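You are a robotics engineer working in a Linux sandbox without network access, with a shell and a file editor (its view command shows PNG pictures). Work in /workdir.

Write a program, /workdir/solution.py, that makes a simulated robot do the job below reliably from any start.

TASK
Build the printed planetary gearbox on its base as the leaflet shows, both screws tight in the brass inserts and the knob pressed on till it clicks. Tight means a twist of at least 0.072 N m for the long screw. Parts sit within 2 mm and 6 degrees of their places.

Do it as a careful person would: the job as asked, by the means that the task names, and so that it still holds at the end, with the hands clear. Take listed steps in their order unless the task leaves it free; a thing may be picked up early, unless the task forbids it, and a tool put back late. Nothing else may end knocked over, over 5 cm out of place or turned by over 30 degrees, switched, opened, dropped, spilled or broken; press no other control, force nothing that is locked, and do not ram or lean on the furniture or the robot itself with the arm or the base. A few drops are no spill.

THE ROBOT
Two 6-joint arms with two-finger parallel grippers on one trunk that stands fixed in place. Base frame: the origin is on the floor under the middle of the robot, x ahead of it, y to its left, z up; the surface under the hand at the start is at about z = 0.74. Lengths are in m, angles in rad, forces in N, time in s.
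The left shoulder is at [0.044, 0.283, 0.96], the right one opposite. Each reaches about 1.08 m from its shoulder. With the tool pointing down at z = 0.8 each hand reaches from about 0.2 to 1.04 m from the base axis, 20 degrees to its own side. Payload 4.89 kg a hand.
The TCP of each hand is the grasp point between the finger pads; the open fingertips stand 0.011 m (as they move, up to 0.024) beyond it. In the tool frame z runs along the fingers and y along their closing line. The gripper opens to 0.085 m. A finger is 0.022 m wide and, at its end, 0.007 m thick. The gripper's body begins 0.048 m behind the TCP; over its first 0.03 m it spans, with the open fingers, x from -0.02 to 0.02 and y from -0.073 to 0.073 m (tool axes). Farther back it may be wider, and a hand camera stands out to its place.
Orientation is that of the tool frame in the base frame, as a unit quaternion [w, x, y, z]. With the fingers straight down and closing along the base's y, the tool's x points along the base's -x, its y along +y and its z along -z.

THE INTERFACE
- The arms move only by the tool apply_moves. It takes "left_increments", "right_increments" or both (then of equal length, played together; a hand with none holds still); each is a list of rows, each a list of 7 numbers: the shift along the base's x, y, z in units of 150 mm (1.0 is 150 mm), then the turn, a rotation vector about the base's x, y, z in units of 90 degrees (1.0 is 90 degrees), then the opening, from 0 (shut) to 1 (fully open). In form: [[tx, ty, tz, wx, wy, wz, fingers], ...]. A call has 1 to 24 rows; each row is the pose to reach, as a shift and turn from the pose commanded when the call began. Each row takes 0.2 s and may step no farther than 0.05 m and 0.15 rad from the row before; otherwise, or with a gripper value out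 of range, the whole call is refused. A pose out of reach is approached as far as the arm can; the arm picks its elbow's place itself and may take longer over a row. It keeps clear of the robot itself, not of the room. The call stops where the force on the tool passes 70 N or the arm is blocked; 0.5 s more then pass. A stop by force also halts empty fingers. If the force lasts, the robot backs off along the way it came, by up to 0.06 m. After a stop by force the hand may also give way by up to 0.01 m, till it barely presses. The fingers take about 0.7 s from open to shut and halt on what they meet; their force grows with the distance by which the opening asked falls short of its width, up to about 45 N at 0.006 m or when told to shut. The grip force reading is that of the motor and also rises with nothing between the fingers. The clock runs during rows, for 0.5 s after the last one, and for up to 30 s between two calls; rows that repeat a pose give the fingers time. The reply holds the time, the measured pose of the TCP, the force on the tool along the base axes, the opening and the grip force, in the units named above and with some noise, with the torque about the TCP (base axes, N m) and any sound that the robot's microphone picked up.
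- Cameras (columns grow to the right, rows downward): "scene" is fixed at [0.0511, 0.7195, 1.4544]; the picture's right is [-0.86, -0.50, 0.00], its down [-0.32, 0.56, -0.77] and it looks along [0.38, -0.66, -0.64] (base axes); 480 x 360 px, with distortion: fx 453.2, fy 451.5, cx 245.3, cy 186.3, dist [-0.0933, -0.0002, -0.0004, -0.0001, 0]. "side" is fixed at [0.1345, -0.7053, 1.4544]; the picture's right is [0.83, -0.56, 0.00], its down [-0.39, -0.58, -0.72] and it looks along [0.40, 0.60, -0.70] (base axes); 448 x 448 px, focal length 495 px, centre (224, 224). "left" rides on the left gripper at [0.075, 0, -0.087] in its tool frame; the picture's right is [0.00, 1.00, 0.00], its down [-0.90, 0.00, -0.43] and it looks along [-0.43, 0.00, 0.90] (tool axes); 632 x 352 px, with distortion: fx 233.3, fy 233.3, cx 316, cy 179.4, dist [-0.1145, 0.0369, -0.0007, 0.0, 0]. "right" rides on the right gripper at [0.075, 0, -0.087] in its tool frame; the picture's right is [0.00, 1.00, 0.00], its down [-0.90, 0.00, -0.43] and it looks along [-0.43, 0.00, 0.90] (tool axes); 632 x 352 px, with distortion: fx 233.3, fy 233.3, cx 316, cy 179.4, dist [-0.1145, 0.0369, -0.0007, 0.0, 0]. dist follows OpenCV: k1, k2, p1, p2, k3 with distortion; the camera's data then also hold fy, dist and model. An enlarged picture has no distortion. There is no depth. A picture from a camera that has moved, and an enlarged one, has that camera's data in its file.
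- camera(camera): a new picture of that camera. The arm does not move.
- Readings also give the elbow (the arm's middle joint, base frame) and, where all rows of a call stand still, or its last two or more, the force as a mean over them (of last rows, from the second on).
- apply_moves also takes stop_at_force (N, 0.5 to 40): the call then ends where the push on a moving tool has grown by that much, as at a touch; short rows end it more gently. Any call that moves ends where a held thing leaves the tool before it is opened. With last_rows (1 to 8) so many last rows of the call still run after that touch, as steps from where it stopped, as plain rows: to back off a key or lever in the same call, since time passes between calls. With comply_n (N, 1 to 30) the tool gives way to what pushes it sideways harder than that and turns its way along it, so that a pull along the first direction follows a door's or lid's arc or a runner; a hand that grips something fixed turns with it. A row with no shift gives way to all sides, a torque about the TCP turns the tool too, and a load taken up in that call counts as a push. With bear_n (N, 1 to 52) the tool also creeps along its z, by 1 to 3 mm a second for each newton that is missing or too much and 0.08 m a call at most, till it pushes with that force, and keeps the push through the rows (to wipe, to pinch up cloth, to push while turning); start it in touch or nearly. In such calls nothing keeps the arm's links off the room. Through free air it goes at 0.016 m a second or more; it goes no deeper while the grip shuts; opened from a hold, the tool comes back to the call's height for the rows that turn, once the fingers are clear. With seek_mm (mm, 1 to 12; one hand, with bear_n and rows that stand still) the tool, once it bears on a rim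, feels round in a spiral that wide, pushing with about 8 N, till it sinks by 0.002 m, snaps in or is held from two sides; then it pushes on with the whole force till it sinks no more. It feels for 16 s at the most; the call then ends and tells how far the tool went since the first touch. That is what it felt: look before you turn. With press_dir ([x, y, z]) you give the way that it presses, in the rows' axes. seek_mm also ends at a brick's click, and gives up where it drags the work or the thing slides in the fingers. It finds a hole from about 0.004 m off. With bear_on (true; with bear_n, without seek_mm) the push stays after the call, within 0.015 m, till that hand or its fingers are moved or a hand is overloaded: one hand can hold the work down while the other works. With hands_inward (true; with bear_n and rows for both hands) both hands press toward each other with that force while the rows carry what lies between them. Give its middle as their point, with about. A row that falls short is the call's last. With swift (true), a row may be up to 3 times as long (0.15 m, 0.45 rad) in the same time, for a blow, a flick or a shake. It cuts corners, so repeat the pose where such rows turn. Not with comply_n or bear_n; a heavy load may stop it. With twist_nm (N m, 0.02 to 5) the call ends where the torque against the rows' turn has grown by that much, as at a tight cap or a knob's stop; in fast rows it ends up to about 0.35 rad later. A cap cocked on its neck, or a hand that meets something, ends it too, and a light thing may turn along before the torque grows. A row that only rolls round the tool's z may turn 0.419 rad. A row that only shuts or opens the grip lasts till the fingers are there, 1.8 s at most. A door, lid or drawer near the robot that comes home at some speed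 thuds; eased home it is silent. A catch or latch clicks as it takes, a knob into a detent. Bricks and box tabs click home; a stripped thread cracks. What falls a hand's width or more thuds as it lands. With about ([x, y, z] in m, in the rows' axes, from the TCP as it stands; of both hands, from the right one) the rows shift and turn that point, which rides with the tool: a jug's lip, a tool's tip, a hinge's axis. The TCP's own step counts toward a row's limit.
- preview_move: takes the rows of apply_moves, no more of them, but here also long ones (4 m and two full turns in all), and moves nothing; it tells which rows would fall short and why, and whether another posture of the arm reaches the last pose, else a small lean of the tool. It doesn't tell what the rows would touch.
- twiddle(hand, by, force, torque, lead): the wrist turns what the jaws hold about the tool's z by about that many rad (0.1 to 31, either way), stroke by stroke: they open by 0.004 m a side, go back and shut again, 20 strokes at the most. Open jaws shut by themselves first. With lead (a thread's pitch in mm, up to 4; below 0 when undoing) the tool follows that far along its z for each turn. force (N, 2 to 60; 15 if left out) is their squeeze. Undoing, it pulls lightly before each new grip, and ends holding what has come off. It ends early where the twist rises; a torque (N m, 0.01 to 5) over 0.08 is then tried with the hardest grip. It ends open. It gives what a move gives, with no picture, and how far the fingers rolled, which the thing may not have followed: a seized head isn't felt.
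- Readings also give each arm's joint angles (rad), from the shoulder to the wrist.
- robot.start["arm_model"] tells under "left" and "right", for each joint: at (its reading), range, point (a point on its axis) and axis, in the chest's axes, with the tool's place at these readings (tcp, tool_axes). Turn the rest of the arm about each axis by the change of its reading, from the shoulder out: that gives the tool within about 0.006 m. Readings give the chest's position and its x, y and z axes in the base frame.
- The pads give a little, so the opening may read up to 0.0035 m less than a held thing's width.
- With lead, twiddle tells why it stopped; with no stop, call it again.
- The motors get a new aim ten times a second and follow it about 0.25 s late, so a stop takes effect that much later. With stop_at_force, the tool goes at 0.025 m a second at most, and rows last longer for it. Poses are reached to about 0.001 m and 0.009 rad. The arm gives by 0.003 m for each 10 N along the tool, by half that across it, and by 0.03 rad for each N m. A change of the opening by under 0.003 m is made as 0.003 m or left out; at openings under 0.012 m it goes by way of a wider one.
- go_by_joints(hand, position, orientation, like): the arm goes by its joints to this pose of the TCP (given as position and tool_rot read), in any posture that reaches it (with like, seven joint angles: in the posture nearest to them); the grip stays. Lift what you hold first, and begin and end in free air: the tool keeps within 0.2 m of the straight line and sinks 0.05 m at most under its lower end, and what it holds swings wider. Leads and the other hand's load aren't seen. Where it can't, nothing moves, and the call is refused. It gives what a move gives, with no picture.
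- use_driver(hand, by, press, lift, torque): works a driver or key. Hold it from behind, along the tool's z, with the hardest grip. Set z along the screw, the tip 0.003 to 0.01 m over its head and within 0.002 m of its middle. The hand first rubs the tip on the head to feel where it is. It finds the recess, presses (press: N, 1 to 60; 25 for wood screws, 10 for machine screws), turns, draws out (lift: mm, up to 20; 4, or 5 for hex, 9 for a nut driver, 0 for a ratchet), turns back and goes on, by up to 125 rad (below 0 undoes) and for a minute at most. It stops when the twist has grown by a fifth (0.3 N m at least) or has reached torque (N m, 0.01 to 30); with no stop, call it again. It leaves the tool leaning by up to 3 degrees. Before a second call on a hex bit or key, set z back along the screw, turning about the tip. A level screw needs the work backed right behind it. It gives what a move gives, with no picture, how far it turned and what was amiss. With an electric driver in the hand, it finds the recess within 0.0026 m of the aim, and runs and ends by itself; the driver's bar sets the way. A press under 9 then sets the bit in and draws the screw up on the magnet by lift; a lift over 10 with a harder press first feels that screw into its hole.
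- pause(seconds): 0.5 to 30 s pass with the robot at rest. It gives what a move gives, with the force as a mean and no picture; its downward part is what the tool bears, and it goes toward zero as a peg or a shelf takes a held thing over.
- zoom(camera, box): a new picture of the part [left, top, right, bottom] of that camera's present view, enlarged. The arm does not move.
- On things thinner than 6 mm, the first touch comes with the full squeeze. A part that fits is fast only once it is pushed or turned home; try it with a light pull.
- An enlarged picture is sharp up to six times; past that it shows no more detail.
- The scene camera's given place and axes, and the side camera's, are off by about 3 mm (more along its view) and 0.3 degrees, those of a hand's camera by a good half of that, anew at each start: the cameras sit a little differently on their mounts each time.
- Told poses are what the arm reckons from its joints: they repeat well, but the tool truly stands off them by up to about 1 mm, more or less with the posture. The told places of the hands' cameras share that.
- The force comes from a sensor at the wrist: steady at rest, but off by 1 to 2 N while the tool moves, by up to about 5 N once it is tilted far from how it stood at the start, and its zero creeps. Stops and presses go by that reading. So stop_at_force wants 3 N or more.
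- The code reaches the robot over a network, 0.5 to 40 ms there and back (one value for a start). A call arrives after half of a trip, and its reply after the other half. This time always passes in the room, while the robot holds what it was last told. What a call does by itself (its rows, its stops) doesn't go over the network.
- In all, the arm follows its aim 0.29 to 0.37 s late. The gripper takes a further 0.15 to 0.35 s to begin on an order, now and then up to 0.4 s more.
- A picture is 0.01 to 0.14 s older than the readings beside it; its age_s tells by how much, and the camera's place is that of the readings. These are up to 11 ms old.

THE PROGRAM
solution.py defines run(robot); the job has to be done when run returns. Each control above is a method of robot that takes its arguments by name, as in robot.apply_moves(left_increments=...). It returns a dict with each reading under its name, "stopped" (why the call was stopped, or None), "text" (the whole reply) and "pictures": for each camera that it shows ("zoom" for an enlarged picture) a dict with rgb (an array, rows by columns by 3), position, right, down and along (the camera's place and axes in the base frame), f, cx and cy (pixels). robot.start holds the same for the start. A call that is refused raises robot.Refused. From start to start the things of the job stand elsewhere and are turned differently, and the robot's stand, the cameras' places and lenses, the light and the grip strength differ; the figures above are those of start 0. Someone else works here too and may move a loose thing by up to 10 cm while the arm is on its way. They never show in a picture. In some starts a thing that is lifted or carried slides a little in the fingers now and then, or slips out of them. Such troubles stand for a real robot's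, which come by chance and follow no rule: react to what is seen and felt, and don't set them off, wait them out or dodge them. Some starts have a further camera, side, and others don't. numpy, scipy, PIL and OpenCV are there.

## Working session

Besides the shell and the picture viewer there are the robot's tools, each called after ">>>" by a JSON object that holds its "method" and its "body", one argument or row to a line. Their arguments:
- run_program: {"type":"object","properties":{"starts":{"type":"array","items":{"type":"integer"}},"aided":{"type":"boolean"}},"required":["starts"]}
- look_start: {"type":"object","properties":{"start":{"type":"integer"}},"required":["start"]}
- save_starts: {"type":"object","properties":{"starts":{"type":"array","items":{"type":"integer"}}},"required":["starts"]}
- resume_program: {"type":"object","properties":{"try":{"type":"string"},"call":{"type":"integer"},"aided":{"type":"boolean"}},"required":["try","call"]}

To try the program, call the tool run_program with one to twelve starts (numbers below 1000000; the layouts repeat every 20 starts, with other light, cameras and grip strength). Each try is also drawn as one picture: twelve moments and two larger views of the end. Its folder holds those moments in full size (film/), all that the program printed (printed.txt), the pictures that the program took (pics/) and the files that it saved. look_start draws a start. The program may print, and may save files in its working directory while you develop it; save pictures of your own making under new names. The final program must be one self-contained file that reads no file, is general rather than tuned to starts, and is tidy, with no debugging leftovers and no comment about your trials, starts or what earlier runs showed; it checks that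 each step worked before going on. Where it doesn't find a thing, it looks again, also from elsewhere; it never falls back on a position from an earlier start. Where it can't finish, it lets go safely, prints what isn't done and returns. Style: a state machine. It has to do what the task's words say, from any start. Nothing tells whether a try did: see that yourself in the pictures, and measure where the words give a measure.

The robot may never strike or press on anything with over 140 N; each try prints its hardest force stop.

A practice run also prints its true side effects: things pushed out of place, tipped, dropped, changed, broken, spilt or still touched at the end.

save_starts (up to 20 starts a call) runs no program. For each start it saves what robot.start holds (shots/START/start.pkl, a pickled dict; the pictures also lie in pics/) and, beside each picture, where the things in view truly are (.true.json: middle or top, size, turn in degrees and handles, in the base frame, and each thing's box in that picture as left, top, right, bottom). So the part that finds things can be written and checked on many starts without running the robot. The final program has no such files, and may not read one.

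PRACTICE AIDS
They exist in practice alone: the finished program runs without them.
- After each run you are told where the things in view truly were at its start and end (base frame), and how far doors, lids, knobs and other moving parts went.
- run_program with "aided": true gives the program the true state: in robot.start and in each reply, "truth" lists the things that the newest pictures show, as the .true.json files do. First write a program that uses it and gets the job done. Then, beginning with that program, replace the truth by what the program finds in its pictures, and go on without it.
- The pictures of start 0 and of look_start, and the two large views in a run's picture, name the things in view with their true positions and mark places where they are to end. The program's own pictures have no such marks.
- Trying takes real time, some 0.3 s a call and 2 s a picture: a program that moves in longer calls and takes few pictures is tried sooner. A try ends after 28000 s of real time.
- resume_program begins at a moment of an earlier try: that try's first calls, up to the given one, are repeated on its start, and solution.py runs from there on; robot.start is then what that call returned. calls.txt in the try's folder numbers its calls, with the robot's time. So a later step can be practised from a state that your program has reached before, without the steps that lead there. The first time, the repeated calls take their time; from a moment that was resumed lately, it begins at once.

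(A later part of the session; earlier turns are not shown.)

>>> {"method": "run_program", "body": {
  "starts": [137,138,139,140,141,142]
}}

```text
start 137: the program ran to its end; ended at 1457 s after 648 calls; force stops 0; side effects: none; picture: runs/036_start137/film.png
truly, at the start (base frame, m): gearbox base middle [0.417, -0.054, 0.755], turned -169.0 degrees; planet gear middle [0.567, -0.063, 0.746], turned 90.0 degrees; planet gear middle [0.521, 0.16, 0.746], turned -144.0 degrees; planet gear middle [0.367, 0.33, 0.746], turned -5.0 degrees; planet gear middle [0.447, 0.044, 0.746], turned -27.0 degrees; planet gear middle [0.321, 0.209, 0.746], turned 139.0 degrees; planet gear middle [0.336, 0.093, 0.746], turned 160.0 degrees; ball bearing middle [0.402, 0.107, 0.756], turned -90.0 degrees; ball bearing middle [0.458, 0.107, 0.756], turned -90.0 degrees; output carrier middle [0.456, -0.375, 0.757], turned -72.0 degrees; middle carrier middle [0.641, 0.013, 0.756], turned 68.0 degrees; sun gear middle [0.349, -0.321, 0.761], turned -47.0 degrees; dowel pin middle [0.435, -0.147, 0.785], turned -88.0 degrees; dowel pin middle [0.436, -0.182, 0.785], turned -88.0 degrees; ring gear middle [0.61, 0.104, 0.752], turned -11.0 degrees; ring gear middle [0.545, 0.297, 0.752], turned -102.0 degrees
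truly, at the end (base frame, m): gearbox base middle [0.417, -0.054, 0.755], turned -169.0 degrees; planet gear middle [0.567, -0.063, 0.746], turned 90.0 degrees; planet gear middle [0.521, 0.16, 0.746], turned -144.0 degrees; planet gear middle [0.367, 0.33, 0.746], turned -5.0 degrees; planet gear middle [0.447, 0.044, 0.746], turned -27.0 degrees; planet gear middle [0.321, 0.209, 0.746], turned 139.0 degrees; planet gear middle [0.336, 0.093, 0.746], turned 160.0 degrees; ball bearing middle [0.402, 0.107, 0.756], turned -90.0 degrees; ball bearing middle [0.458, 0.107, 0.756], turned -90.0 degrees; output carrier middle [0.456, -0.375, 0.757], turned -72.0 degrees; middle carrier middle [0.641, 0.013, 0.756], turned 68.0 degrees; sun gear middle [0.349, -0.321, 0.761], turned -47.0 degrees; dowel pin middle [0.434, -0.027, 0.789], turned -90.0 degrees; dowel pin middle [0.399, -0.08, 0.789], turned -78.0 degrees; ring gear middle [0.416, -0.053, 0.806], turned 11.0 degrees; ring gear middle [0.416, -0.054, 0.782], turned -79.0 degrees
END index 5 calls 648 real 2153 cpu 442 mem 373

start 138: the program ran to its end; ended at 1760 s after 904 calls; force stops 0; side effects: none; picture: runs/036_start138/film.png
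truly, at the start (base frame, m): gearbox base middle [0.49, -0.07, 0.755], turned -90.0 degrees; planet gear middle [0.635, -0.062, 0.746], turned 3.0 degrees; planet gear middle [0.495, 0.025, 0.746], turned -126.0 degrees; planet gear middle [0.558, 0.072, 0.746], turned -101.0 degrees; planet gear middle [0.333, 0.014, 0.746], turned -172.0 degrees; planet gear middle [0.682, -0.088, 0.746], turned -83.0 degrees; planet gear middle [0.326, -0.036, 0.746], turned -6.0 degrees; ball bearing middle [0.402, 0.057, 0.756], turned -90.0 degrees; ball bearing middle [0.458, 0.057, 0.756], turned -90.0 degrees; output carrier middle [0.647, -0.355, 0.757], turned -155.0 degrees; middle carrier middle [0.578, -0.129, 0.756], turned -47.0 degrees; sun gear middle [0.698, -0.146, 0.761], turned 92.0 degrees; dowel pin middle [0.436, -0.171, 0.785], turned -76.0 degrees; ring gear middle [0.645, 0.056, 0.752], turned -147.0 degrees; ring gear middle [0.569, 0.246, 0.752], turned -172.0 degrees; gearbox cover middle [0.55, -0.221, 0.754], turned -81.0 degrees
truly, at the end (base frame, m): gearbox base middle [0.49, -0.07, 0.755], turned -90.0 degrees; planet gear middle [0.635, -0.062, 0.746], turned 3.0 degrees; planet gear middle [0.495, 0.025, 0.746], turned -126.0 degrees; planet gear middle [0.558, 0.072, 0.746], turned -101.0 degrees; planet gear middle [0.333, 0.014, 0.746], turned -172.0 degrees; planet gear middle [0.682, -0.088, 0.746], turned -83.0 degrees; planet gear middle [0.326, -0.036, 0.746], turned -6.0 degrees; ball bearing middle [0.402, 0.057, 0.756], turned -90.0 degrees; ball bearing middle [0.458, 0.057, 0.756], turned -90.0 degrees; output carrier middle [0.647, -0.355, 0.757], turned -155.0 degrees; middle carrier middle [0.578, -0.129, 0.756],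 turned -47.0 degrees; sun gear middle [0.698, -0.146, 0.761], turned 92.0 degrees; dowel pin middle [0.467, -0.048, 0.789], turned -60.0 degrees; dowel pin middle [0.512, -0.093, 0.789], turned -60.0 degrees; ring gear middle [0.49, -0.07, 0.806], turned 180.0 degrees; ring gear middle [0.49, -0.07, 0.782], turned 180.0 degrees
END index 6 calls 904 real 2531 cpu 395 mem 381

start 139: the program ran to its end; ended at 1106 s after 357 calls; force stops 0; side effects: none; picture: runs/036_start139/film.png
truly, at the start (base frame, m): gearbox base middle [0.423, 0.017, 0.755], turned 173.0 degrees; planet gear middle [0.395, 0.146, 0.752], turned -25.0 degrees; planet gear middle [0.284, 0.12, 0.746], turned 161.0 degrees; planet gear middle [0.471, 0.168, 0.746], turned -99.0 degrees; planet gear middle [0.273, -0.046, 0.746], turned 49.0 degrees; planet gear middle [0.489, 0.272, 0.746], turned -156.0 degrees; planet gear middle [0.533, -0.043, 0.746], turned 144.0 degrees; ball bearing middle [0.352, 0.107, 0.756], turned -90.0 degrees; ball bearing middle [0.408, 0.107, 0.756], turned -90.0 degrees; output carrier middle [0.42, -0.171, 0.757], turned -138.0 degrees; middle carrier middle [0.432, -0.26, 0.756], turned -10.0 degrees; sun gear middle [0.622, -0.147, 0.761], turned 54.0 degrees; dowel pin middle [0.353, -0.148, 0.785], turned -100.0 degrees; dowel pin middle [0.347, -0.183, 0.785], turned -100.0 degrees; ring gear middle [0.588, 0.134, 0.752], turned 173.0 degrees; ring gear middle [0.563, 0.259, 0.752], turned 113.0 degrees
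truly, at the end (base frame, m): gearbox base middle [0.428, 0.022, 0.755], turned 172.0 degrees; planet gear middle [0.395, 0.146, 0.752], turned -25.0 degrees; planet gear middle [0.284, 0.12, 0.746], turned 161.0 degrees; planet gear middle [0.471, 0.168, 0.746], turned -99.0 degrees; planet gear middle [0.273, -0.046, 0.746], turned 49.0 degrees; planet gear middle [0.489, 0.272, 0.746], turned -156.0 degrees; planet gear middle [0.533, -0.043, 0.746], turned 144.0 degrees; ball bearing middle [0.352, 0.107, 0.756], turned -90.0 degrees; ball bearing middle [0.408, 0.107, 0.756], turned -90.0 degrees; output carrier middle [0.42, -0.171, 0.757], turned -138.0 degrees; middle carrier middle [0.432, -0.26, 0.756], turned -10.0 degrees; sun gear middle [0.622, -0.147, 0.761], turned 54.0 degrees; dowel pin middle [0.403, 0.003, 0.789], turned -110.0 degrees; dowel pin middle [0.48, -0.07, 0.742], turned 14.0 degrees; ring gear middle [0.467, 0.038, 0.775], turned 143.0 degrees; ring gear middle [0.563, 0.259, 0.752], turned 113.0 degrees
END index 2 calls 357 real 1744 cpu 560 mem 362

start 140: the program ran to its end; ended at 483 s after 209 calls; force stops 0; side effects: none; picture: runs/036_start140/film.png
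truly, at the start (base frame, m): gearbox base middle [0.396, -0.002, 0.755], turned -109.0 degrees; planet gear middle [0.419, 0.369, 0.746], turned -156.0 degrees; planet gear middle [0.328, 0.325, 0.746], turned -124.0 degrees; planet gear middle [0.216, 0.142, 0.746], turned -154.0 degrees; planet gear middle [0.554, -0.005, 0.746], turned -128.0 degrees; planet gear middle [0.492, -0.028, 0.746], turned -65.0 degrees; planet gear middle [0.237, -0.007, 0.746], turned 8.0 degrees; ball bearing middle [0.302, 0.107, 0.756], turned -90.0 degrees; ball bearing middle [0.358, 0.107, 0.756], turned -90.0 degrees; output carrier middle [0.256, -0.088, 0.757], turned 56.0 degrees; middle carrier middle [0.532, -0.257, 0.756], turned -15.0 degrees; sun gear middle [0.454, -0.277, 0.761], turned -143.0 degrees; dowel pin middle [0.321, -0.17, 0.785], turned -81.0 degrees; dowel pin middle [0.326, -0.204, 0.785], turned -81.0 degrees; ring gear middle [0.454, 0.155, 0.752], turned 43.0 degrees; ring gear middle [0.516, 0.252, 0.752], turned -31.0 degrees
truly, at the end (base frame, m): gearbox base middle [0.396, -0.002, 0.755], turned -109.0 degrees; planet gear middle [0.419, 0.369, 0.746], turned -156.0 degrees; planet gear middle [0.328, 0.325, 0.746], turned -124.0 degrees; planet gear middle [0.216, 0.142, 0.746], turned -154.0 degrees; planet gear middle [0.554, -0.005, 0.746], turned -128.0 degrees; planet gear middle [0.492, -0.028, 0.746], turned -65.0 degrees; planet gear middle [0.237, -0.007, 0.746], turned 8.0 degrees; ball bearing middle [0.302, 0.107, 0.756], turned -90.0 degrees; ball bearing middle [0.358, 0.107, 0.756], turned -90.0 degrees; output carrier middle [0.256, -0.088, 0.757], turned 56.0 degrees; middle carrier middle [0.532, -0.257, 0.756],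 turned -15.0 degrees; sun gear middle [0.454, -0.277, 0.761], turned -143.0 degrees; dowel pin middle [0.382, 0.026, 0.789], turned -79.0 degrees; dowel pin middle [0.283, -0.14, 0.757], turned -75.0 degrees; ring gear middle [0.454, 0.155, 0.752], turned 43.0 degrees; ring gear middle [0.516, 0.252, 0.752], turned -31.0 degrees
END index 1 calls 209 real 801 cpu 160 mem 396

start 141: the program ran to its end; ended at 1500 s after 716 calls; force stops 0; side effects: none; picture: runs/036_start141/film.png
truly, at the start (base frame, m): gearbox base middle [0.39, -0.07, 0.755], turned -90.0 degrees; planet gear middle [0.319, 0.028, 0.746], turned -18.0 degrees; planet gear middle [0.429, 0.105, 0.746], turned 45.0 degrees; planet gear middle [0.522, -0.063, 0.746], turned -59.0 degrees; planet gear middle [0.391, 0.033, 0.746], turned 33.0 degrees; planet gear middle [0.537, 0.251, 0.746], turned 150.0 degrees; planet gear middle [0.469, -0.079, 0.746], turned 107.0 degrees; ball bearing middle [0.302, 0.088, 0.756], turned -79.0 degrees; ball bearing middle [0.357, 0.099, 0.756], turned -79.0 degrees; output carrier middle [0.286, -0.184, 0.754], turned 108.0 degrees; middle carrier middle [0.287, -0.449, 0.756], turned 32.0 degrees; sun gear middle [0.51, -0.135, 0.761], turned 29.0 degrees; dowel pin middle [0.327, -0.224, 0.785], turned -88.0 degrees; dowel pin middle [0.329, -0.259, 0.785], turned -88.0 degrees; ring gear middle [0.276, -0.105, 0.752], turned -6.0 degrees; ring gear middle [0.443, 0.182, 0.752], turned 117.0 degrees
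truly, at the end (base frame, m): gearbox base middle [0.39, -0.071, 0.755], turned -90.0 degrees; planet gear middle [0.319, 0.028, 0.746], turned -18.0 degrees; planet gear middle [0.429, 0.105, 0.746], turned 45.0 degrees; planet gear middle [0.522, -0.063, 0.746], turned -59.0 degrees; planet gear middle [0.391, 0.033, 0.746], turned 33.0 degrees; planet gear middle [0.537, 0.251, 0.746], turned 150.0 degrees; planet gear middle [0.469, -0.079, 0.746], turned 107.0 degrees; ball bearing middle [0.302, 0.088, 0.756], turned -79.0 degrees; ball bearing middle [0.357, 0.099, 0.756], turned -79.0 degrees; output carrier middle [0.286, -0.184, 0.754], turned 108.0 degrees; middle carrier middle [0.287, -0.449, 0.756], turned 32.0 degrees; sun gear middle [0.51, -0.135, 0.761], turned 29.0 degrees; dowel pin middle [0.368, -0.048, 0.789], turned -80.0 degrees; dowel pin middle [0.412, -0.094, 0.789], turned -15.0 degrees; ring gear middle [0.39, -0.072, 0.806], turned -91.0 degrees; ring gear middle [0.39, -0.071, 0.782], turned 89.0 degrees
END index 6 calls 716 real 2409 cpu 342 mem 372

start 142: the program ran to its end; ended at 420 s after 163 calls; force stops 0; side effects: none; picture: runs/036_start142/film.png
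truly, at the start (base frame, m): gearbox base middle [0.434, -0.063, 0.755], turned -88.0 degrees; planet gear middle [0.507, 0.213, 0.746], turned -85.0 degrees; planet gear middle [0.546, -0.03, 0.746], turned -20.0 degrees; planet gear middle [0.351, -0.083, 0.746], turned 0.0 degrees; planet gear middle [0.389, 0.114, 0.752], turned -167.0 degrees; planet gear middle [0.284, 0.005, 0.746], turned -84.0 degrees; planet gear middle [0.496, 0.263, 0.746], turned -11.0 degrees; ball bearing middle [0.355, 0.047, 0.756], turned -96.0 degrees; ball bearing middle [0.41, 0.04, 0.756], turned -96.0 degrees; output carrier middle [0.601, -0.045, 0.757], turned 56.0 degrees; middle carrier middle [0.303, -0.044, 0.756], turned 179.0 degrees; sun gear middle [0.435, -0.289, 0.761], turned -51.0 degrees; dowel pin middle [0.386, -0.171, 0.785], turned -90.0 degrees; dowel pin middle [0.387, -0.206, 0.785], turned -90.0 degrees; ring gear middle [0.545, 0.039, 0.752], turned 86.0 degrees; ring gear middle [0.306, 0.261, 0.752], turned -33.0 degrees
truly, at the end (base frame, m): gearbox base middle [0.434, -0.063, 0.755], turned -88.0 degrees; planet gear middle [0.507, 0.213, 0.746], turned -85.0 degrees; planet gear middle [0.546, -0.03, 0.746], turned -20.0 degrees; planet gear middle [0.351, -0.083, 0.746], turned 0.0 degrees; planet gear middle [0.389, 0.114, 0.752], turned -167.0 degrees; planet gear middle [0.284, 0.005, 0.746], turned -84.0 degrees; planet gear middle [0.496, 0.263, 0.746], turned -11.0 degrees; ball bearing middle [0.355, 0.047, 0.756], turned -96.0 degrees; ball bearing middle [0.41, 0.04, 0.756], turned -96.0 degrees; output carrier middle [0.601, -0.045, 0.757], turned 56.0 degrees; middle carrier middle [0.303, -0.044, 0.756], turned 179.0 degrees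; sun gear middle [0.435, -0.289, 0.761], turned -51.0 degrees; dowel pin middle [0.428, -0.137, 0.742], turned -102.0 degrees; dowel pin middle [0.387, -0.206, 0.785], turned -90.0 degrees; ring gear middle [0.545, 0.039, 0.752], turned 86.0 degrees; ring gear middle [0.306, 0.261, 0.752], turned -33.0 degrees
END index 0 calls 163 real 679 cpu 142 mem 367
```

```bash
cd /workdir; for n in 137 138; do echo "=== $n"; grep -v "^      \|^    [a-z_]* *#" runs/036_start$n/log.txt | cut -c1-200 | head -150; done
```

```text
=== 137
/workdir/runs/036_start137
== survey [the bearing in the base] call 0 t=0 real 0 cpu 0
    <genexpr>      #23 [ 560.87 -349.69  740.13] yaw  114.8 tilt  0.3 share 0.80  moved  0.37  0.81  0.13
    <genexpr>      #23 [ 560.98 -349.48  740.10] yaw  114.6 tilt  0.3 share 0.81  moved  0.48  1.02  0.10
    <genexpr>      #23 [ 560.23 -350.58  740.06] yaw   27.0 tilt  0.2 share 0.49  moved -0.27 -0.08  0.06
    base [ 416.19  -53.99  740.00] yaw   11.3 tilt  0.0
    block [ 560.96 -349.46  740.00] yaw  115.0 tilt  0.0
    rack [ 436.52 -198.59  740.00] yaw  -88.2 tilt  0.0
    board [ 429.98  170.28  740.00] yaw   90.0 tilt  0.0
    dowel [ 434.83 -146.12  746.00] yaw  -88.2 tilt  0.0
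    dowel [ 435.96 -181.10  746.00] yaw  -88.2 tilt  0.0
    screw [ 437.09 -216.08  746.00] yaw  -88.2 tilt  0.0
    screw [ 438.22 -251.06  746.00] yaw  -88.2 tilt  0.0
    bearing [ 457.97  108.28  753.00] yaw   90.0 tilt  0.0
    bearing [ 401.97  108.28  753.00] yaw   90.0 tilt  0.0
    driver [ 560.98 -349.48  740.10] yaw  114.6 tilt  0.3
    output carrier [ 455.83 -374.02  740.00] yaw   47.0 tilt  0.0
    middle carrier [ 640.83   13.82  740.00] yaw   67.6 tilt  0.0
    planet [ 320.83  209.51  740.00] yaw    0.0 tilt  0.0
    planet [ 366.69  330.54  740.00] yaw    0.0 tilt  0.0
    planet [ 520.60  160.79  740.00] yaw    0.0 tilt  0.0
    planet [ 567.13  -62.52  740.00] yaw    0.0 tilt  0.0
    planet [ 335.71   93.09  740.00] yaw    0.0 tilt  0.0
    planet [ 446.57   44.38  740.00] yaw    0.0 tilt  0.0
    ring [ 609.88  104.61  740.00] yaw   78.5 tilt  0.0
    ring [ 544.56  297.70  740.00] yaw   77.8 tilt  0.0
    sun gear [ 348.91 -319.94  740.00] yaw   -0.0 tilt  0.0
    cover [ 520.40 -201.41  750.00] yaw   25.0 tilt  0.0
    knob [ 618.28  -71.00  740.00] yaw    0.0 tilt  0.0
    mount right [ 0.5445  0.1272 -0.3876  0.2597  0.9582 -2.034   0.6657]
    mount left [ 0.3615 -0.1734  2.5727  0.9219 -1.2323  0.1335  2.36  ]
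== choose [dowel 1] call 46 t=129 real 272 cpu 59
    plan left [ 434.83 -146.12  822.42] yaw  -13.2 tilt  0.0 part [ 434.83 -146.12  746.00] yaw  -88.2 tilt  0.0
== pick [dowel 1] call 46 t=129 real 272 cpu 60
== carry [dowel 1] call 56 t=147 real 295 cpu 60
== insert [dowel 1] call 59 t=150 real 301 cpu 61
== release [dowel 1] call 63 t=160 real 315 cpu 61
== check [dowel 1] call 65 t=164 real 318 cpu 61
== choose [dowel 2] call 67 t=165 real 320 cpu 61
    plan left [ 435.96 -181.10  822.42] yaw  -28.2 tilt  0.0 part [ 435.96 -181.10  746.00] yaw  -88.2 tilt  0.0
== pick [dowel 2] call 67 t=165 real 321 cpu 61
== carry [dowel 2] call 76 t=180 real 337 cpu 61
== insert [dowel 2] call 79 t=183 real 343 cpu 62
== release [dowel 2] call 84 t=195 real 358 cpu 62
== check [dowel 2] call 86 t=198 real 362 cpu 62
== choose [the lower ring] call 88 t=200 real 365 cpu 62
    plan left [ 544.56  297.70  767.48] yaw  -12.2 tilt  0.0 part [ 544.56  297.70  740.00] yaw   77.8 tilt  0.0
== pick [the lower ring] call 88 t=200 real 365 cpu 62
== carry [the lower ring] call 97 t=215 real 385 cpu 63
DROP at [ 544.77  297.64  779.01] yaw   77.8 tilt  0.1
the lower ring: it slipped out of the fingers
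== recover [the lower ring] call 100 t=221 real 391 cpu 63
== choose [the lower ring] call 104 t=227 real 398 cpu 63
== search [the lower ring] call 104 t=227 real 398 cpu 63
== choose [the lower ring] call 110 t=235 real 419 cpu 73
    plan left [ 544.76  297.66  767.43] yaw  -11.0 tilt  0.0 part [ 544.76  297.68  739.95] yaw   79.0 tilt  0.0
== pick [the lower ring] call 110 t=235 real 419 cpu 73
== carry [the lower ring] call 120 t=261 real 445 cpu 73
== insert [the lower ring] call 123 t=266 real 454 cpu 74
== release [the lower ring] call 127 t=281 real 484 cpu 74
== check [the lower ring] call 129 t=285 real 489 cpu 74
== choose [the upper ring] call 131 t=286 real 493 cpu 74
    plan left [ 609.88  104.61  767.48] yaw  -11.5 tilt  0.0 part [ 609.88  104.61  740.00] yaw   78.5 tilt  0.0
== pick [the upper ring] call 131 t=286 real 493 cpu 74
== carry [the upper ring] call 140 t=301 real 513 cpu 74
== insert [the upper ring] call 143 t=305 real 519 cpu 75
== release [the upper ring] call 148 t=318 real 543 cpu 75
== check [the upper ring] call 150 t=322 real 547 cpu 75
== choose [the cover] call 152 t=323 real 550 cpu 75
    plan left [ 520.40 -201.41  770.28] yaw   25.0 tilt  0.0 part [ 520.40 -201.41  750.00] yaw   25.0 tilt  0.0
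== pick [the cover] call 152 t=323 real 550 cpu 75
== carry [the cover] call 161 t=337 real 567 cpu 76
== insert [the cover] call 164 t=340 real 574 cpu 76
== release [the cover] call 167 t=350 real 587 cpu 76
== check [the cover] call 169 t=354 real 591 cpu 76
== choose [screw 1] call 171 t=355 real 594 cpu 76
    plan left [ 437.09 -216.08  828.49] yaw  -28.2 tilt  0.0 part [ 437.09 -216.08  746.00] yaw  -88.2 tilt  0.0
== pick [screw 1] call 171 t=355 real 594 cpu 76
== carry [screw 1] call 180 t=369 real 608 cpu 77
DROP at [ 437.54 -216.67  820.81] yaw  -88.2 tilt  0.6
screw 1: it slipped out of the fingers
== recover [screw 1] call 183 t=374 real 613 cpu 77
== choose [screw 1] call 187 t=380 real 617 cpu 77
== search [screw 1] call 187 t=380 real 617 cpu 77
== choose [screw 1] call 260 t=528 real 818 cpu 113
    plan right [ 374.46  -97.56  796.30] yaw   25.7 tilt 24.9 part [ 445.91  -78.54  752.19] yaw -163.3 tilt 64.8
== pick [screw 1] call 260 t=528 real 820 cpu 115
screw 1: it is not where it was
== recover [screw 1] call 264 t=540 real 835 cpu 115
== choose [screw 1] call 268 t=545 real 840 cpu 115
== search [screw 1] call 268 t=545 real 840 cpu 115
== choose [screw 1] call 303 t=614 real 949 cpu 134
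    plan right [ 412.48  -91.10  830.70] yaw  -98.3 tilt  7.1 part [ 404.66  -82.89  746.54] yaw   -0.0 tilt  7.0
== pick [screw 1] call 303 t=614 real 993 cpu 169
screw 1: it is not where it was
== recover [screw 1] call 307 t=650 real 1018 cpu 170
== choose [screw 1] call 311 t=655 real 1023 cpu 170
== search [screw 1] call 311 t=655 real 1023 cpu 170
== choose [screw 1] call 382 t=800 real 1212 cpu 207
    plan left [ 378.54  -94.18  799.85] yaw   23.4 tilt 15.1 part [ 445.90  -78.53  752.19] yaw -163.9 tilt 64.8
== pick [screw 1] call 383 t=812 real 1225 cpu 211
screw 1: it is not where it was
== recover [screw 1] call 388 t=822 real 1237 cpu 211
== choose [screw 1] call 392 t=828 real 1242 cpu 211
== search [screw 1] call 392 t=828 real 1242 cpu 211
== choose [screw 1] call 459 t=960 real 1412 cpu 243
    plan right [ 398.80  -91.28  830.28] yaw -125.0 tilt  6.2 part [ 405.30  -82.66  746.05] yaw   -0.0 tilt  1.0
== pick [screw 1] call 459 t=960 real 1434 cpu 264
screw 1: it is not where it was
== recover [screw 1] call 463 t=991 real 1462 cpu 264
== choose [screw 1] call 467 t=996 real 1468 cpu 264
== search [screw 1] call 467 t=996 real 1468 cpu 264
== choose [screw 1] call 502 t=1064 real 1570 cpu 280
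    plan left [ 407.83  -93.12  830.40] yaw  -99.9 tilt  6.2 part [ 404.82  -82.99  746.14] yaw   -0.0 tilt  3.7
== pick [screw 1] call 503 t=1097 real 1613 cpu 306
screw 1: the fingers met something
== recover [screw 1] call 510 t=1127 real 1655 cpu 323
== choose [screw 1] call 514 t=1133 real 1667 cpu 323
    plan left [ 410.89  -93.26  830.05] yaw   90.0 tilt  7.2 part [ 410.89  -81.08  746.01] yaw   -0.0 tilt  0.0
== pick [screw 1] call 514 t=1133 real 1707 cpu 361
screw 1: it is not where it was
== recover [screw 1] call 519 t=1172 real 1735 cpu 361
== choose [screw 1] call 523 t=1178 real 1739 cpu 361
== search [screw 1] call 523 t=1178 real 1739 cpu 361
== choose [screw 1] call 596 t=1323 real 1960 cpu 393
    plan right [ 463.88  -73.71  761.71] yaw   14.2 tilt 48.2 part [ 390.60  -92.24  784.39] yaw   14.2 tilt 119.8
== pick [screw 1] call 596 t=1323 real 1966 cpu 399
screw 1: it is not where it was
== recover [screw 1] call 600 t=1338 real 1980 cpu 400
== choose [screw 1] call 604 t=1344 real 1985 cpu 400
== search [screw 1] call 604 t=1344 real 1985 cpu 400
== choose [screw 1] call 639 t=1411 real 2084 cpu 416
    plan right [ 405.26  -87.54  832.55] yaw   57.5 tilt  9.0 part [ 405.26  -82.85  746.05] yaw   -0.0 tilt  2.4
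== pick [screw 1] call 639 t=1411 real 2110 cpu 441
screw 1: it is not where it was
== give_up [screw 1] call 643 t=1446 real 2144 cpu 442
== finish [screw 1] call 647 t=1451 real 2149 cpu 442
== report [screw 1] call 648 t=1457 real 2153 cpu 442
Not done: screw 1; screw 2
END index 5 calls 648 real 2153 cpu 442 mem 373 
=== 138
/workdir/runs/036_start138
== survey [the bearing in the base] call 0 t=0 real 0 cpu 0
    <genexpr>      #23 [ 478.94 -415.01  743.10] yaw   85.5 tilt  0.4 share 0.86  moved  1.94 -1.01  3.10
    <genexpr>      #23 [ 478.92 -415.01  743.08] yaw   85.5 tilt  0.4 share 0.86  moved -0.58 -1.01  3.08
    <genexpr>      #23 [ 478.92 -415.01  743.08] yaw   85.5 tilt  0.4 share 0.86  moved -0.58 -1.01  3.08
    base [ 489.95  -70.52  740.00] yaw   90.0 tilt  0.0
    block [ 479.45 -414.90  740.00] yaw   85.4 tilt  0.0
    rack [ 449.19 -220.87  740.00] yaw  -75.5 tilt  0.0
    board [ 430.57  120.35  740.00] yaw   90.0 tilt  0.0
    dowel [ 436.06 -170.04  746.00] yaw  -75.5 tilt  0.0
    dowel [ 444.81 -203.92  746.00] yaw  -75.5 tilt  0.0
    screw [ 453.57 -237.81  746.00] yaw  -75.5 tilt  0.0
    screw [ 462.32 -271.70  746.00] yaw  -75.5 tilt  0.0
    bearing [ 458.58   58.35  753.00] yaw   90.0 tilt  0.0
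    bearing [ 402.58   58.35  753.00] yaw   90.0 tilt  0.0
    driver [ 478.94 -415.01  743.10] yaw   85.5 tilt  0.4
    output carrier [ 647.49 -355.08  740.00] yaw   84.6 tilt  0.0
    middle carrier [ 584.64 -135.69  746.33] yaw  132.1 tilt 47.4
    planet [ 494.85   26.04  740.00] yaw    0.0 tilt  0.0
    planet [ 681.88  -87.91  740.00] yaw    0.0 tilt  0.0
    planet [ 332.65   13.85  740.00] yaw   -0.0 tilt  0.0
    planet [ 634.64  -61.04  740.00] yaw   -0.0 tilt  0.0
    planet [ 325.99  -35.81  740.00] yaw    0.0 tilt  0.0
    planet [ 558.27   71.50  740.00] yaw    0.0 tilt  0.0
    ring [ 644.96   56.52  740.00] yaw   33.3 tilt  0.0
    ring [ 568.87  246.69  740.00] yaw    8.2 tilt  0.0
    sun gear [ 698.02 -146.29  740.00] yaw    0.0 tilt  0.0
    cover [ 549.90 -221.19  750.00] yaw    9.4 tilt  0.0
    knob [ 387.94  -56.38  740.00] yaw   -0.0 tilt  0.0
    mount right [-0.7602  0.2629  2.2769  1.3212  0.8888 -0.3876  2.4403]
    mount left [ 0.1718  1.312   1.1393  0.5695 -1.3392 -1.8576  3.2028]
== choose [dowel 1] call 46 t=123 real 237 cpu 59
    plan left [ 436.06 -170.04  822.42] yaw  -30.5 tilt  0.0 part [ 436.06 -170.04  746.00] yaw  -75.5 tilt  0.0
== pick [dowel 1] call 46 t=123 real 238 cpu 59
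== carry [dowel 1] call 56 t=141 real 258 cpu 59
== insert [dowel 1] call 59 t=144 real 264 cpu 60
== release [dowel 1] call 62 t=152 real 274 cpu 60
== check [dowel 1] call 64 t=156 real 277 cpu 60
== choose [dowel 2] call 66 t=157 real 279 cpu 60
    plan left [ 444.81 -203.92  822.42] yaw  -30.5 tilt  0.0 part [ 444.81 -203.92  746.00] yaw  -75.5 tilt  0.0
== pick [dowel 2] call 66 t=157 real 280 cpu 60
== carry [dowel 2] call 76 t=172 real 297 cpu 61
== insert [dowel 2] call 79 t=175 real 303 cpu 61
== release [dowel 2] call 82 t=184 real 312 cpu 61
== check [dowel 2] call 84 t=187 real 315 cpu 61
== choose [the lower ring] call 86 t=188 real 317 cpu 61
    plan left [ 568.87  246.69  767.48] yaw    8.2 tilt  0.0 part [ 568.87  246.69  740.00] yaw    8.2 tilt  0.0
== pick [the lower ring] call 86 t=188 real 317 cpu 61
== carry [the lower ring] call 95 t=203 real 335 cpu 62
== insert [the lower ring] call 98 t=208 real 344 cpu 62
== release [the lower ring] call 102 t=222 real 361 cpu 62
== check [the lower ring] call 104 t=226 real 366 cpu 62
== choose [the upper ring] call 106 t=227 real 369 cpu 62
    plan left [ 644.96   56.52  767.48] yaw  -56.7 tilt  0.0 part [ 644.96   56.52  740.00] yaw   33.3 tilt  0.0
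== pick [the upper ring] call 106 t=227 real 369 cpu 63
== carry [the upper ring] call 116 t=242 real 387 cpu 63
DROP at [ 567.57   -7.09  779.94] yaw   33.0 tilt  0.2
the upper ring: it slipped out of the fingers
== recover [the upper ring] call 119 t=248 real 394 cpu 63
== choose [the upper ring] call 123 t=254 real 400 cpu 63
== search [the upper ring] call 123 t=254 real 400 cpu 63
== choose [the upper ring] call 129 t=263 real 423 cpu 72
    plan left [ 569.93   -6.79  767.57] yaw   33.7 tilt  0.0 part [ 569.94   -6.78  740.09] yaw -146.3 tilt  0.0
== pick [the upper ring] call 129 t=263 real 423 cpu 72
== carry [the upper ring] call 140 t=288 real 449 cpu 73
== insert [the upper ring] call 143 t=291 real 456 cpu 73
== release [the upper ring] call 150 t=307 real 484 cpu 73
== check [the upper ring] call 152 t=310 real 489 cpu 73
== choose [the cover] call 154 t=312 real 492 cpu 74
    plan left [ 549.90 -221.19  770.28] yaw    9.4 tilt  0.0 part [ 549.90 -221.19  750.00] yaw    9.4 tilt  0.0
== pick [the cover] call 154 t=312 real 492 cpu 74
== carry [the cover] call 164 t=326 real 506 cpu 74
== insert [the cover] call 167 t=330 real 514 cpu 74
== release [the cover] call 171 t=341 real 532 cpu 74
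== check [the cover] call 173 t=344 real 536 cpu 74
== choose [screw 1] call 175 t=345 real 538 cpu 75
    plan left [ 453.57 -237.81  828.49] yaw  -30.5 tilt  0.0 part [ 453.57 -237.81  746.00] yaw  -75.5 tilt  0.0
== pick [screw 1] call 175 t=345 real 539 cpu 75
== carry [screw 1] call 186 t=362 real 555 cpu 75
DROP at [ 458.18 -195.22  821.21] yaw  -75.5 tilt  0.2
screw 1: it slipped out of the fingers
== recover [screw 1] call 189 t=367 real 559 cpu 75
== choose [screw 1] call 193 t=372 real 563 cpu 75
== search [screw 1] call 193 t=372 real 563 cpu 75
screw 1: it is not to be seen
== recover [screw 1] call 266 t=517 real 749 cpu 111
== choose [screw 1] call 270 t=524 real 759 cpu 111
== search [screw 1] call 270 t=524 real 759 cpu 111
screw 1: it is not to be seen
== recover [screw 1] call 305 t=591 real 867 cpu 130
== choose [screw 1] call 309 t=599 real 874 cpu 130
== search [screw 1] call 309 t=599 real 874 cpu 130
== choose [screw 1] call 380 t=737 real 1063 cpu 166
    plan right [ 488.69  -71.31  851.52] yaw   26.9 tilt  2.7 part [ 491.55  -68.75  769.11] yaw   -0.0 tilt  2.7
== pick [screw 1] call 380 t=737 real 1063 cpu 166
screw 1: the fingers did not close on it
== recover [screw 1] call 387 t=750 real 1077 cpu 167
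== choose [screw 1] call 391 t=756 real 1082 cpu 167
== search [screw 1] call 391 t=756 real 1082 cpu 167
== choose [screw 1] call 462 t=892 real 1258 cpu 202
    plan right [ 464.53 -134.45  773.58] yaw   -0.9 tilt 15.2 part [ 534.34 -129.54  752.66] yaw  179.9 tilt 88.3
== pick [screw 1] call 462 t=892 real 1260 cpu 204
screw 1: it is not where it was
== recover [screw 1] call 466 t=903 real 1270 cpu 205
== choose [screw 1] call 470 t=908 real 1274 cpu 205
== search [screw 1] call 470 t=908 real 1274 cpu 205
== choose [screw 1] call 505 t=974 real 1360 cpu 223
    plan left [ 454.47  -99.93  775.96] yaw   -3.9 tilt  2.6 part [ 516.35 -104.16  788.81] yaw  176.1 tilt 124.4
== pick [screw 1] call 506 t=989 real 1376 cpu 230
screw 1: it is not where it was
== recover [screw 1] call 511 t=1000 real 1386 cpu 230
== choose [screw 1] call 515 t=1005 real 1390 cpu 230
== search [screw 1] call 515 t=1005 real 1390 cpu 230
== choose [screw 1] call 588 t=1146 real 1581 cpu 264
    plan right [ 543.55 -166.23  767.42] yaw   20.6 tilt 16.7 part [ 486.48 -187.68  742.66] yaw   20.6 tilt 88.3
== pick [screw 1] call 588 t=1146 real 1585 cpu 268
screw 1: it is not where it was
== recover [screw 1] call 592 t=1158 real 1594 cpu 268
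== choose [screw 1] call 596 t=1164 real 1598 cpu 268
== search [screw 1] call 596 t=1164 real 1598 cpu 268
== choose [screw 1] call 667 t=1305 real 1801 cpu 307
    plan left [ 548.28 -164.22  767.22] yaw -159.4 tilt 12.0 part [ 486.65 -187.37  742.66] yaw   20.6 tilt 88.3
== pick [screw 1] call 668 t=1317 real 1821 cpu 312
== carry [screw 1] call 678 t=1338 real 1854 cpu 314
== insert [screw 1] call 682 t=1348 real 1883 cpu 314
== release [screw 1] call 697 t=1374 real 1957 cpu 314
== check [screw 1] call 699 t=1378 real 1962 cpu 314
== choose [screw 2] call 701 t=1379 real 1964 cpu 315
    plan left [ 462.32 -271.70  828.49] yaw  -15.5 tilt  0.0 part [ 462.32 -271.70  746.00] yaw  -75.5 tilt  0.0
== pick [screw 2] call 701 t=1379 real 1965 cpu 315
== carry [screw 2] call 710 t=1394 real 1984 cpu 315
DROP at [ 507.05  -71.37  840.12] yaw  -75.5 tilt  0.5
screw 2: it slipped out of the fingers
== recover [screw 2] call 713 t=1401 real 1996 cpu 315
== choose [screw 2] call 717 t=1406 real 2001 cpu 315
== search [screw 2] call 717 t=1406 real 2001 cpu 315
screw 2: it is not to be seen
== recover [screw 2] call 790 t=1546 real 2198 cpu 347
== choose [screw 2] call 794 t=1554 real 2206 cpu 347
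== search [screw 2] call 794 t=1554 real 2206 cpu 347
screw 2: it is not to be seen
== recover [screw 2] call 829 t=1618 real 2317 cpu 364
== choose [screw 2] call 833 t=1626 real 2326 cpu 364
== search [screw 2] call 833 t=1626 real 2326 cpu 364
screw 2: it is not to be seen
stopped as asked
END index 6 calls 904 real 2531 cpu 395 mem 381 
```

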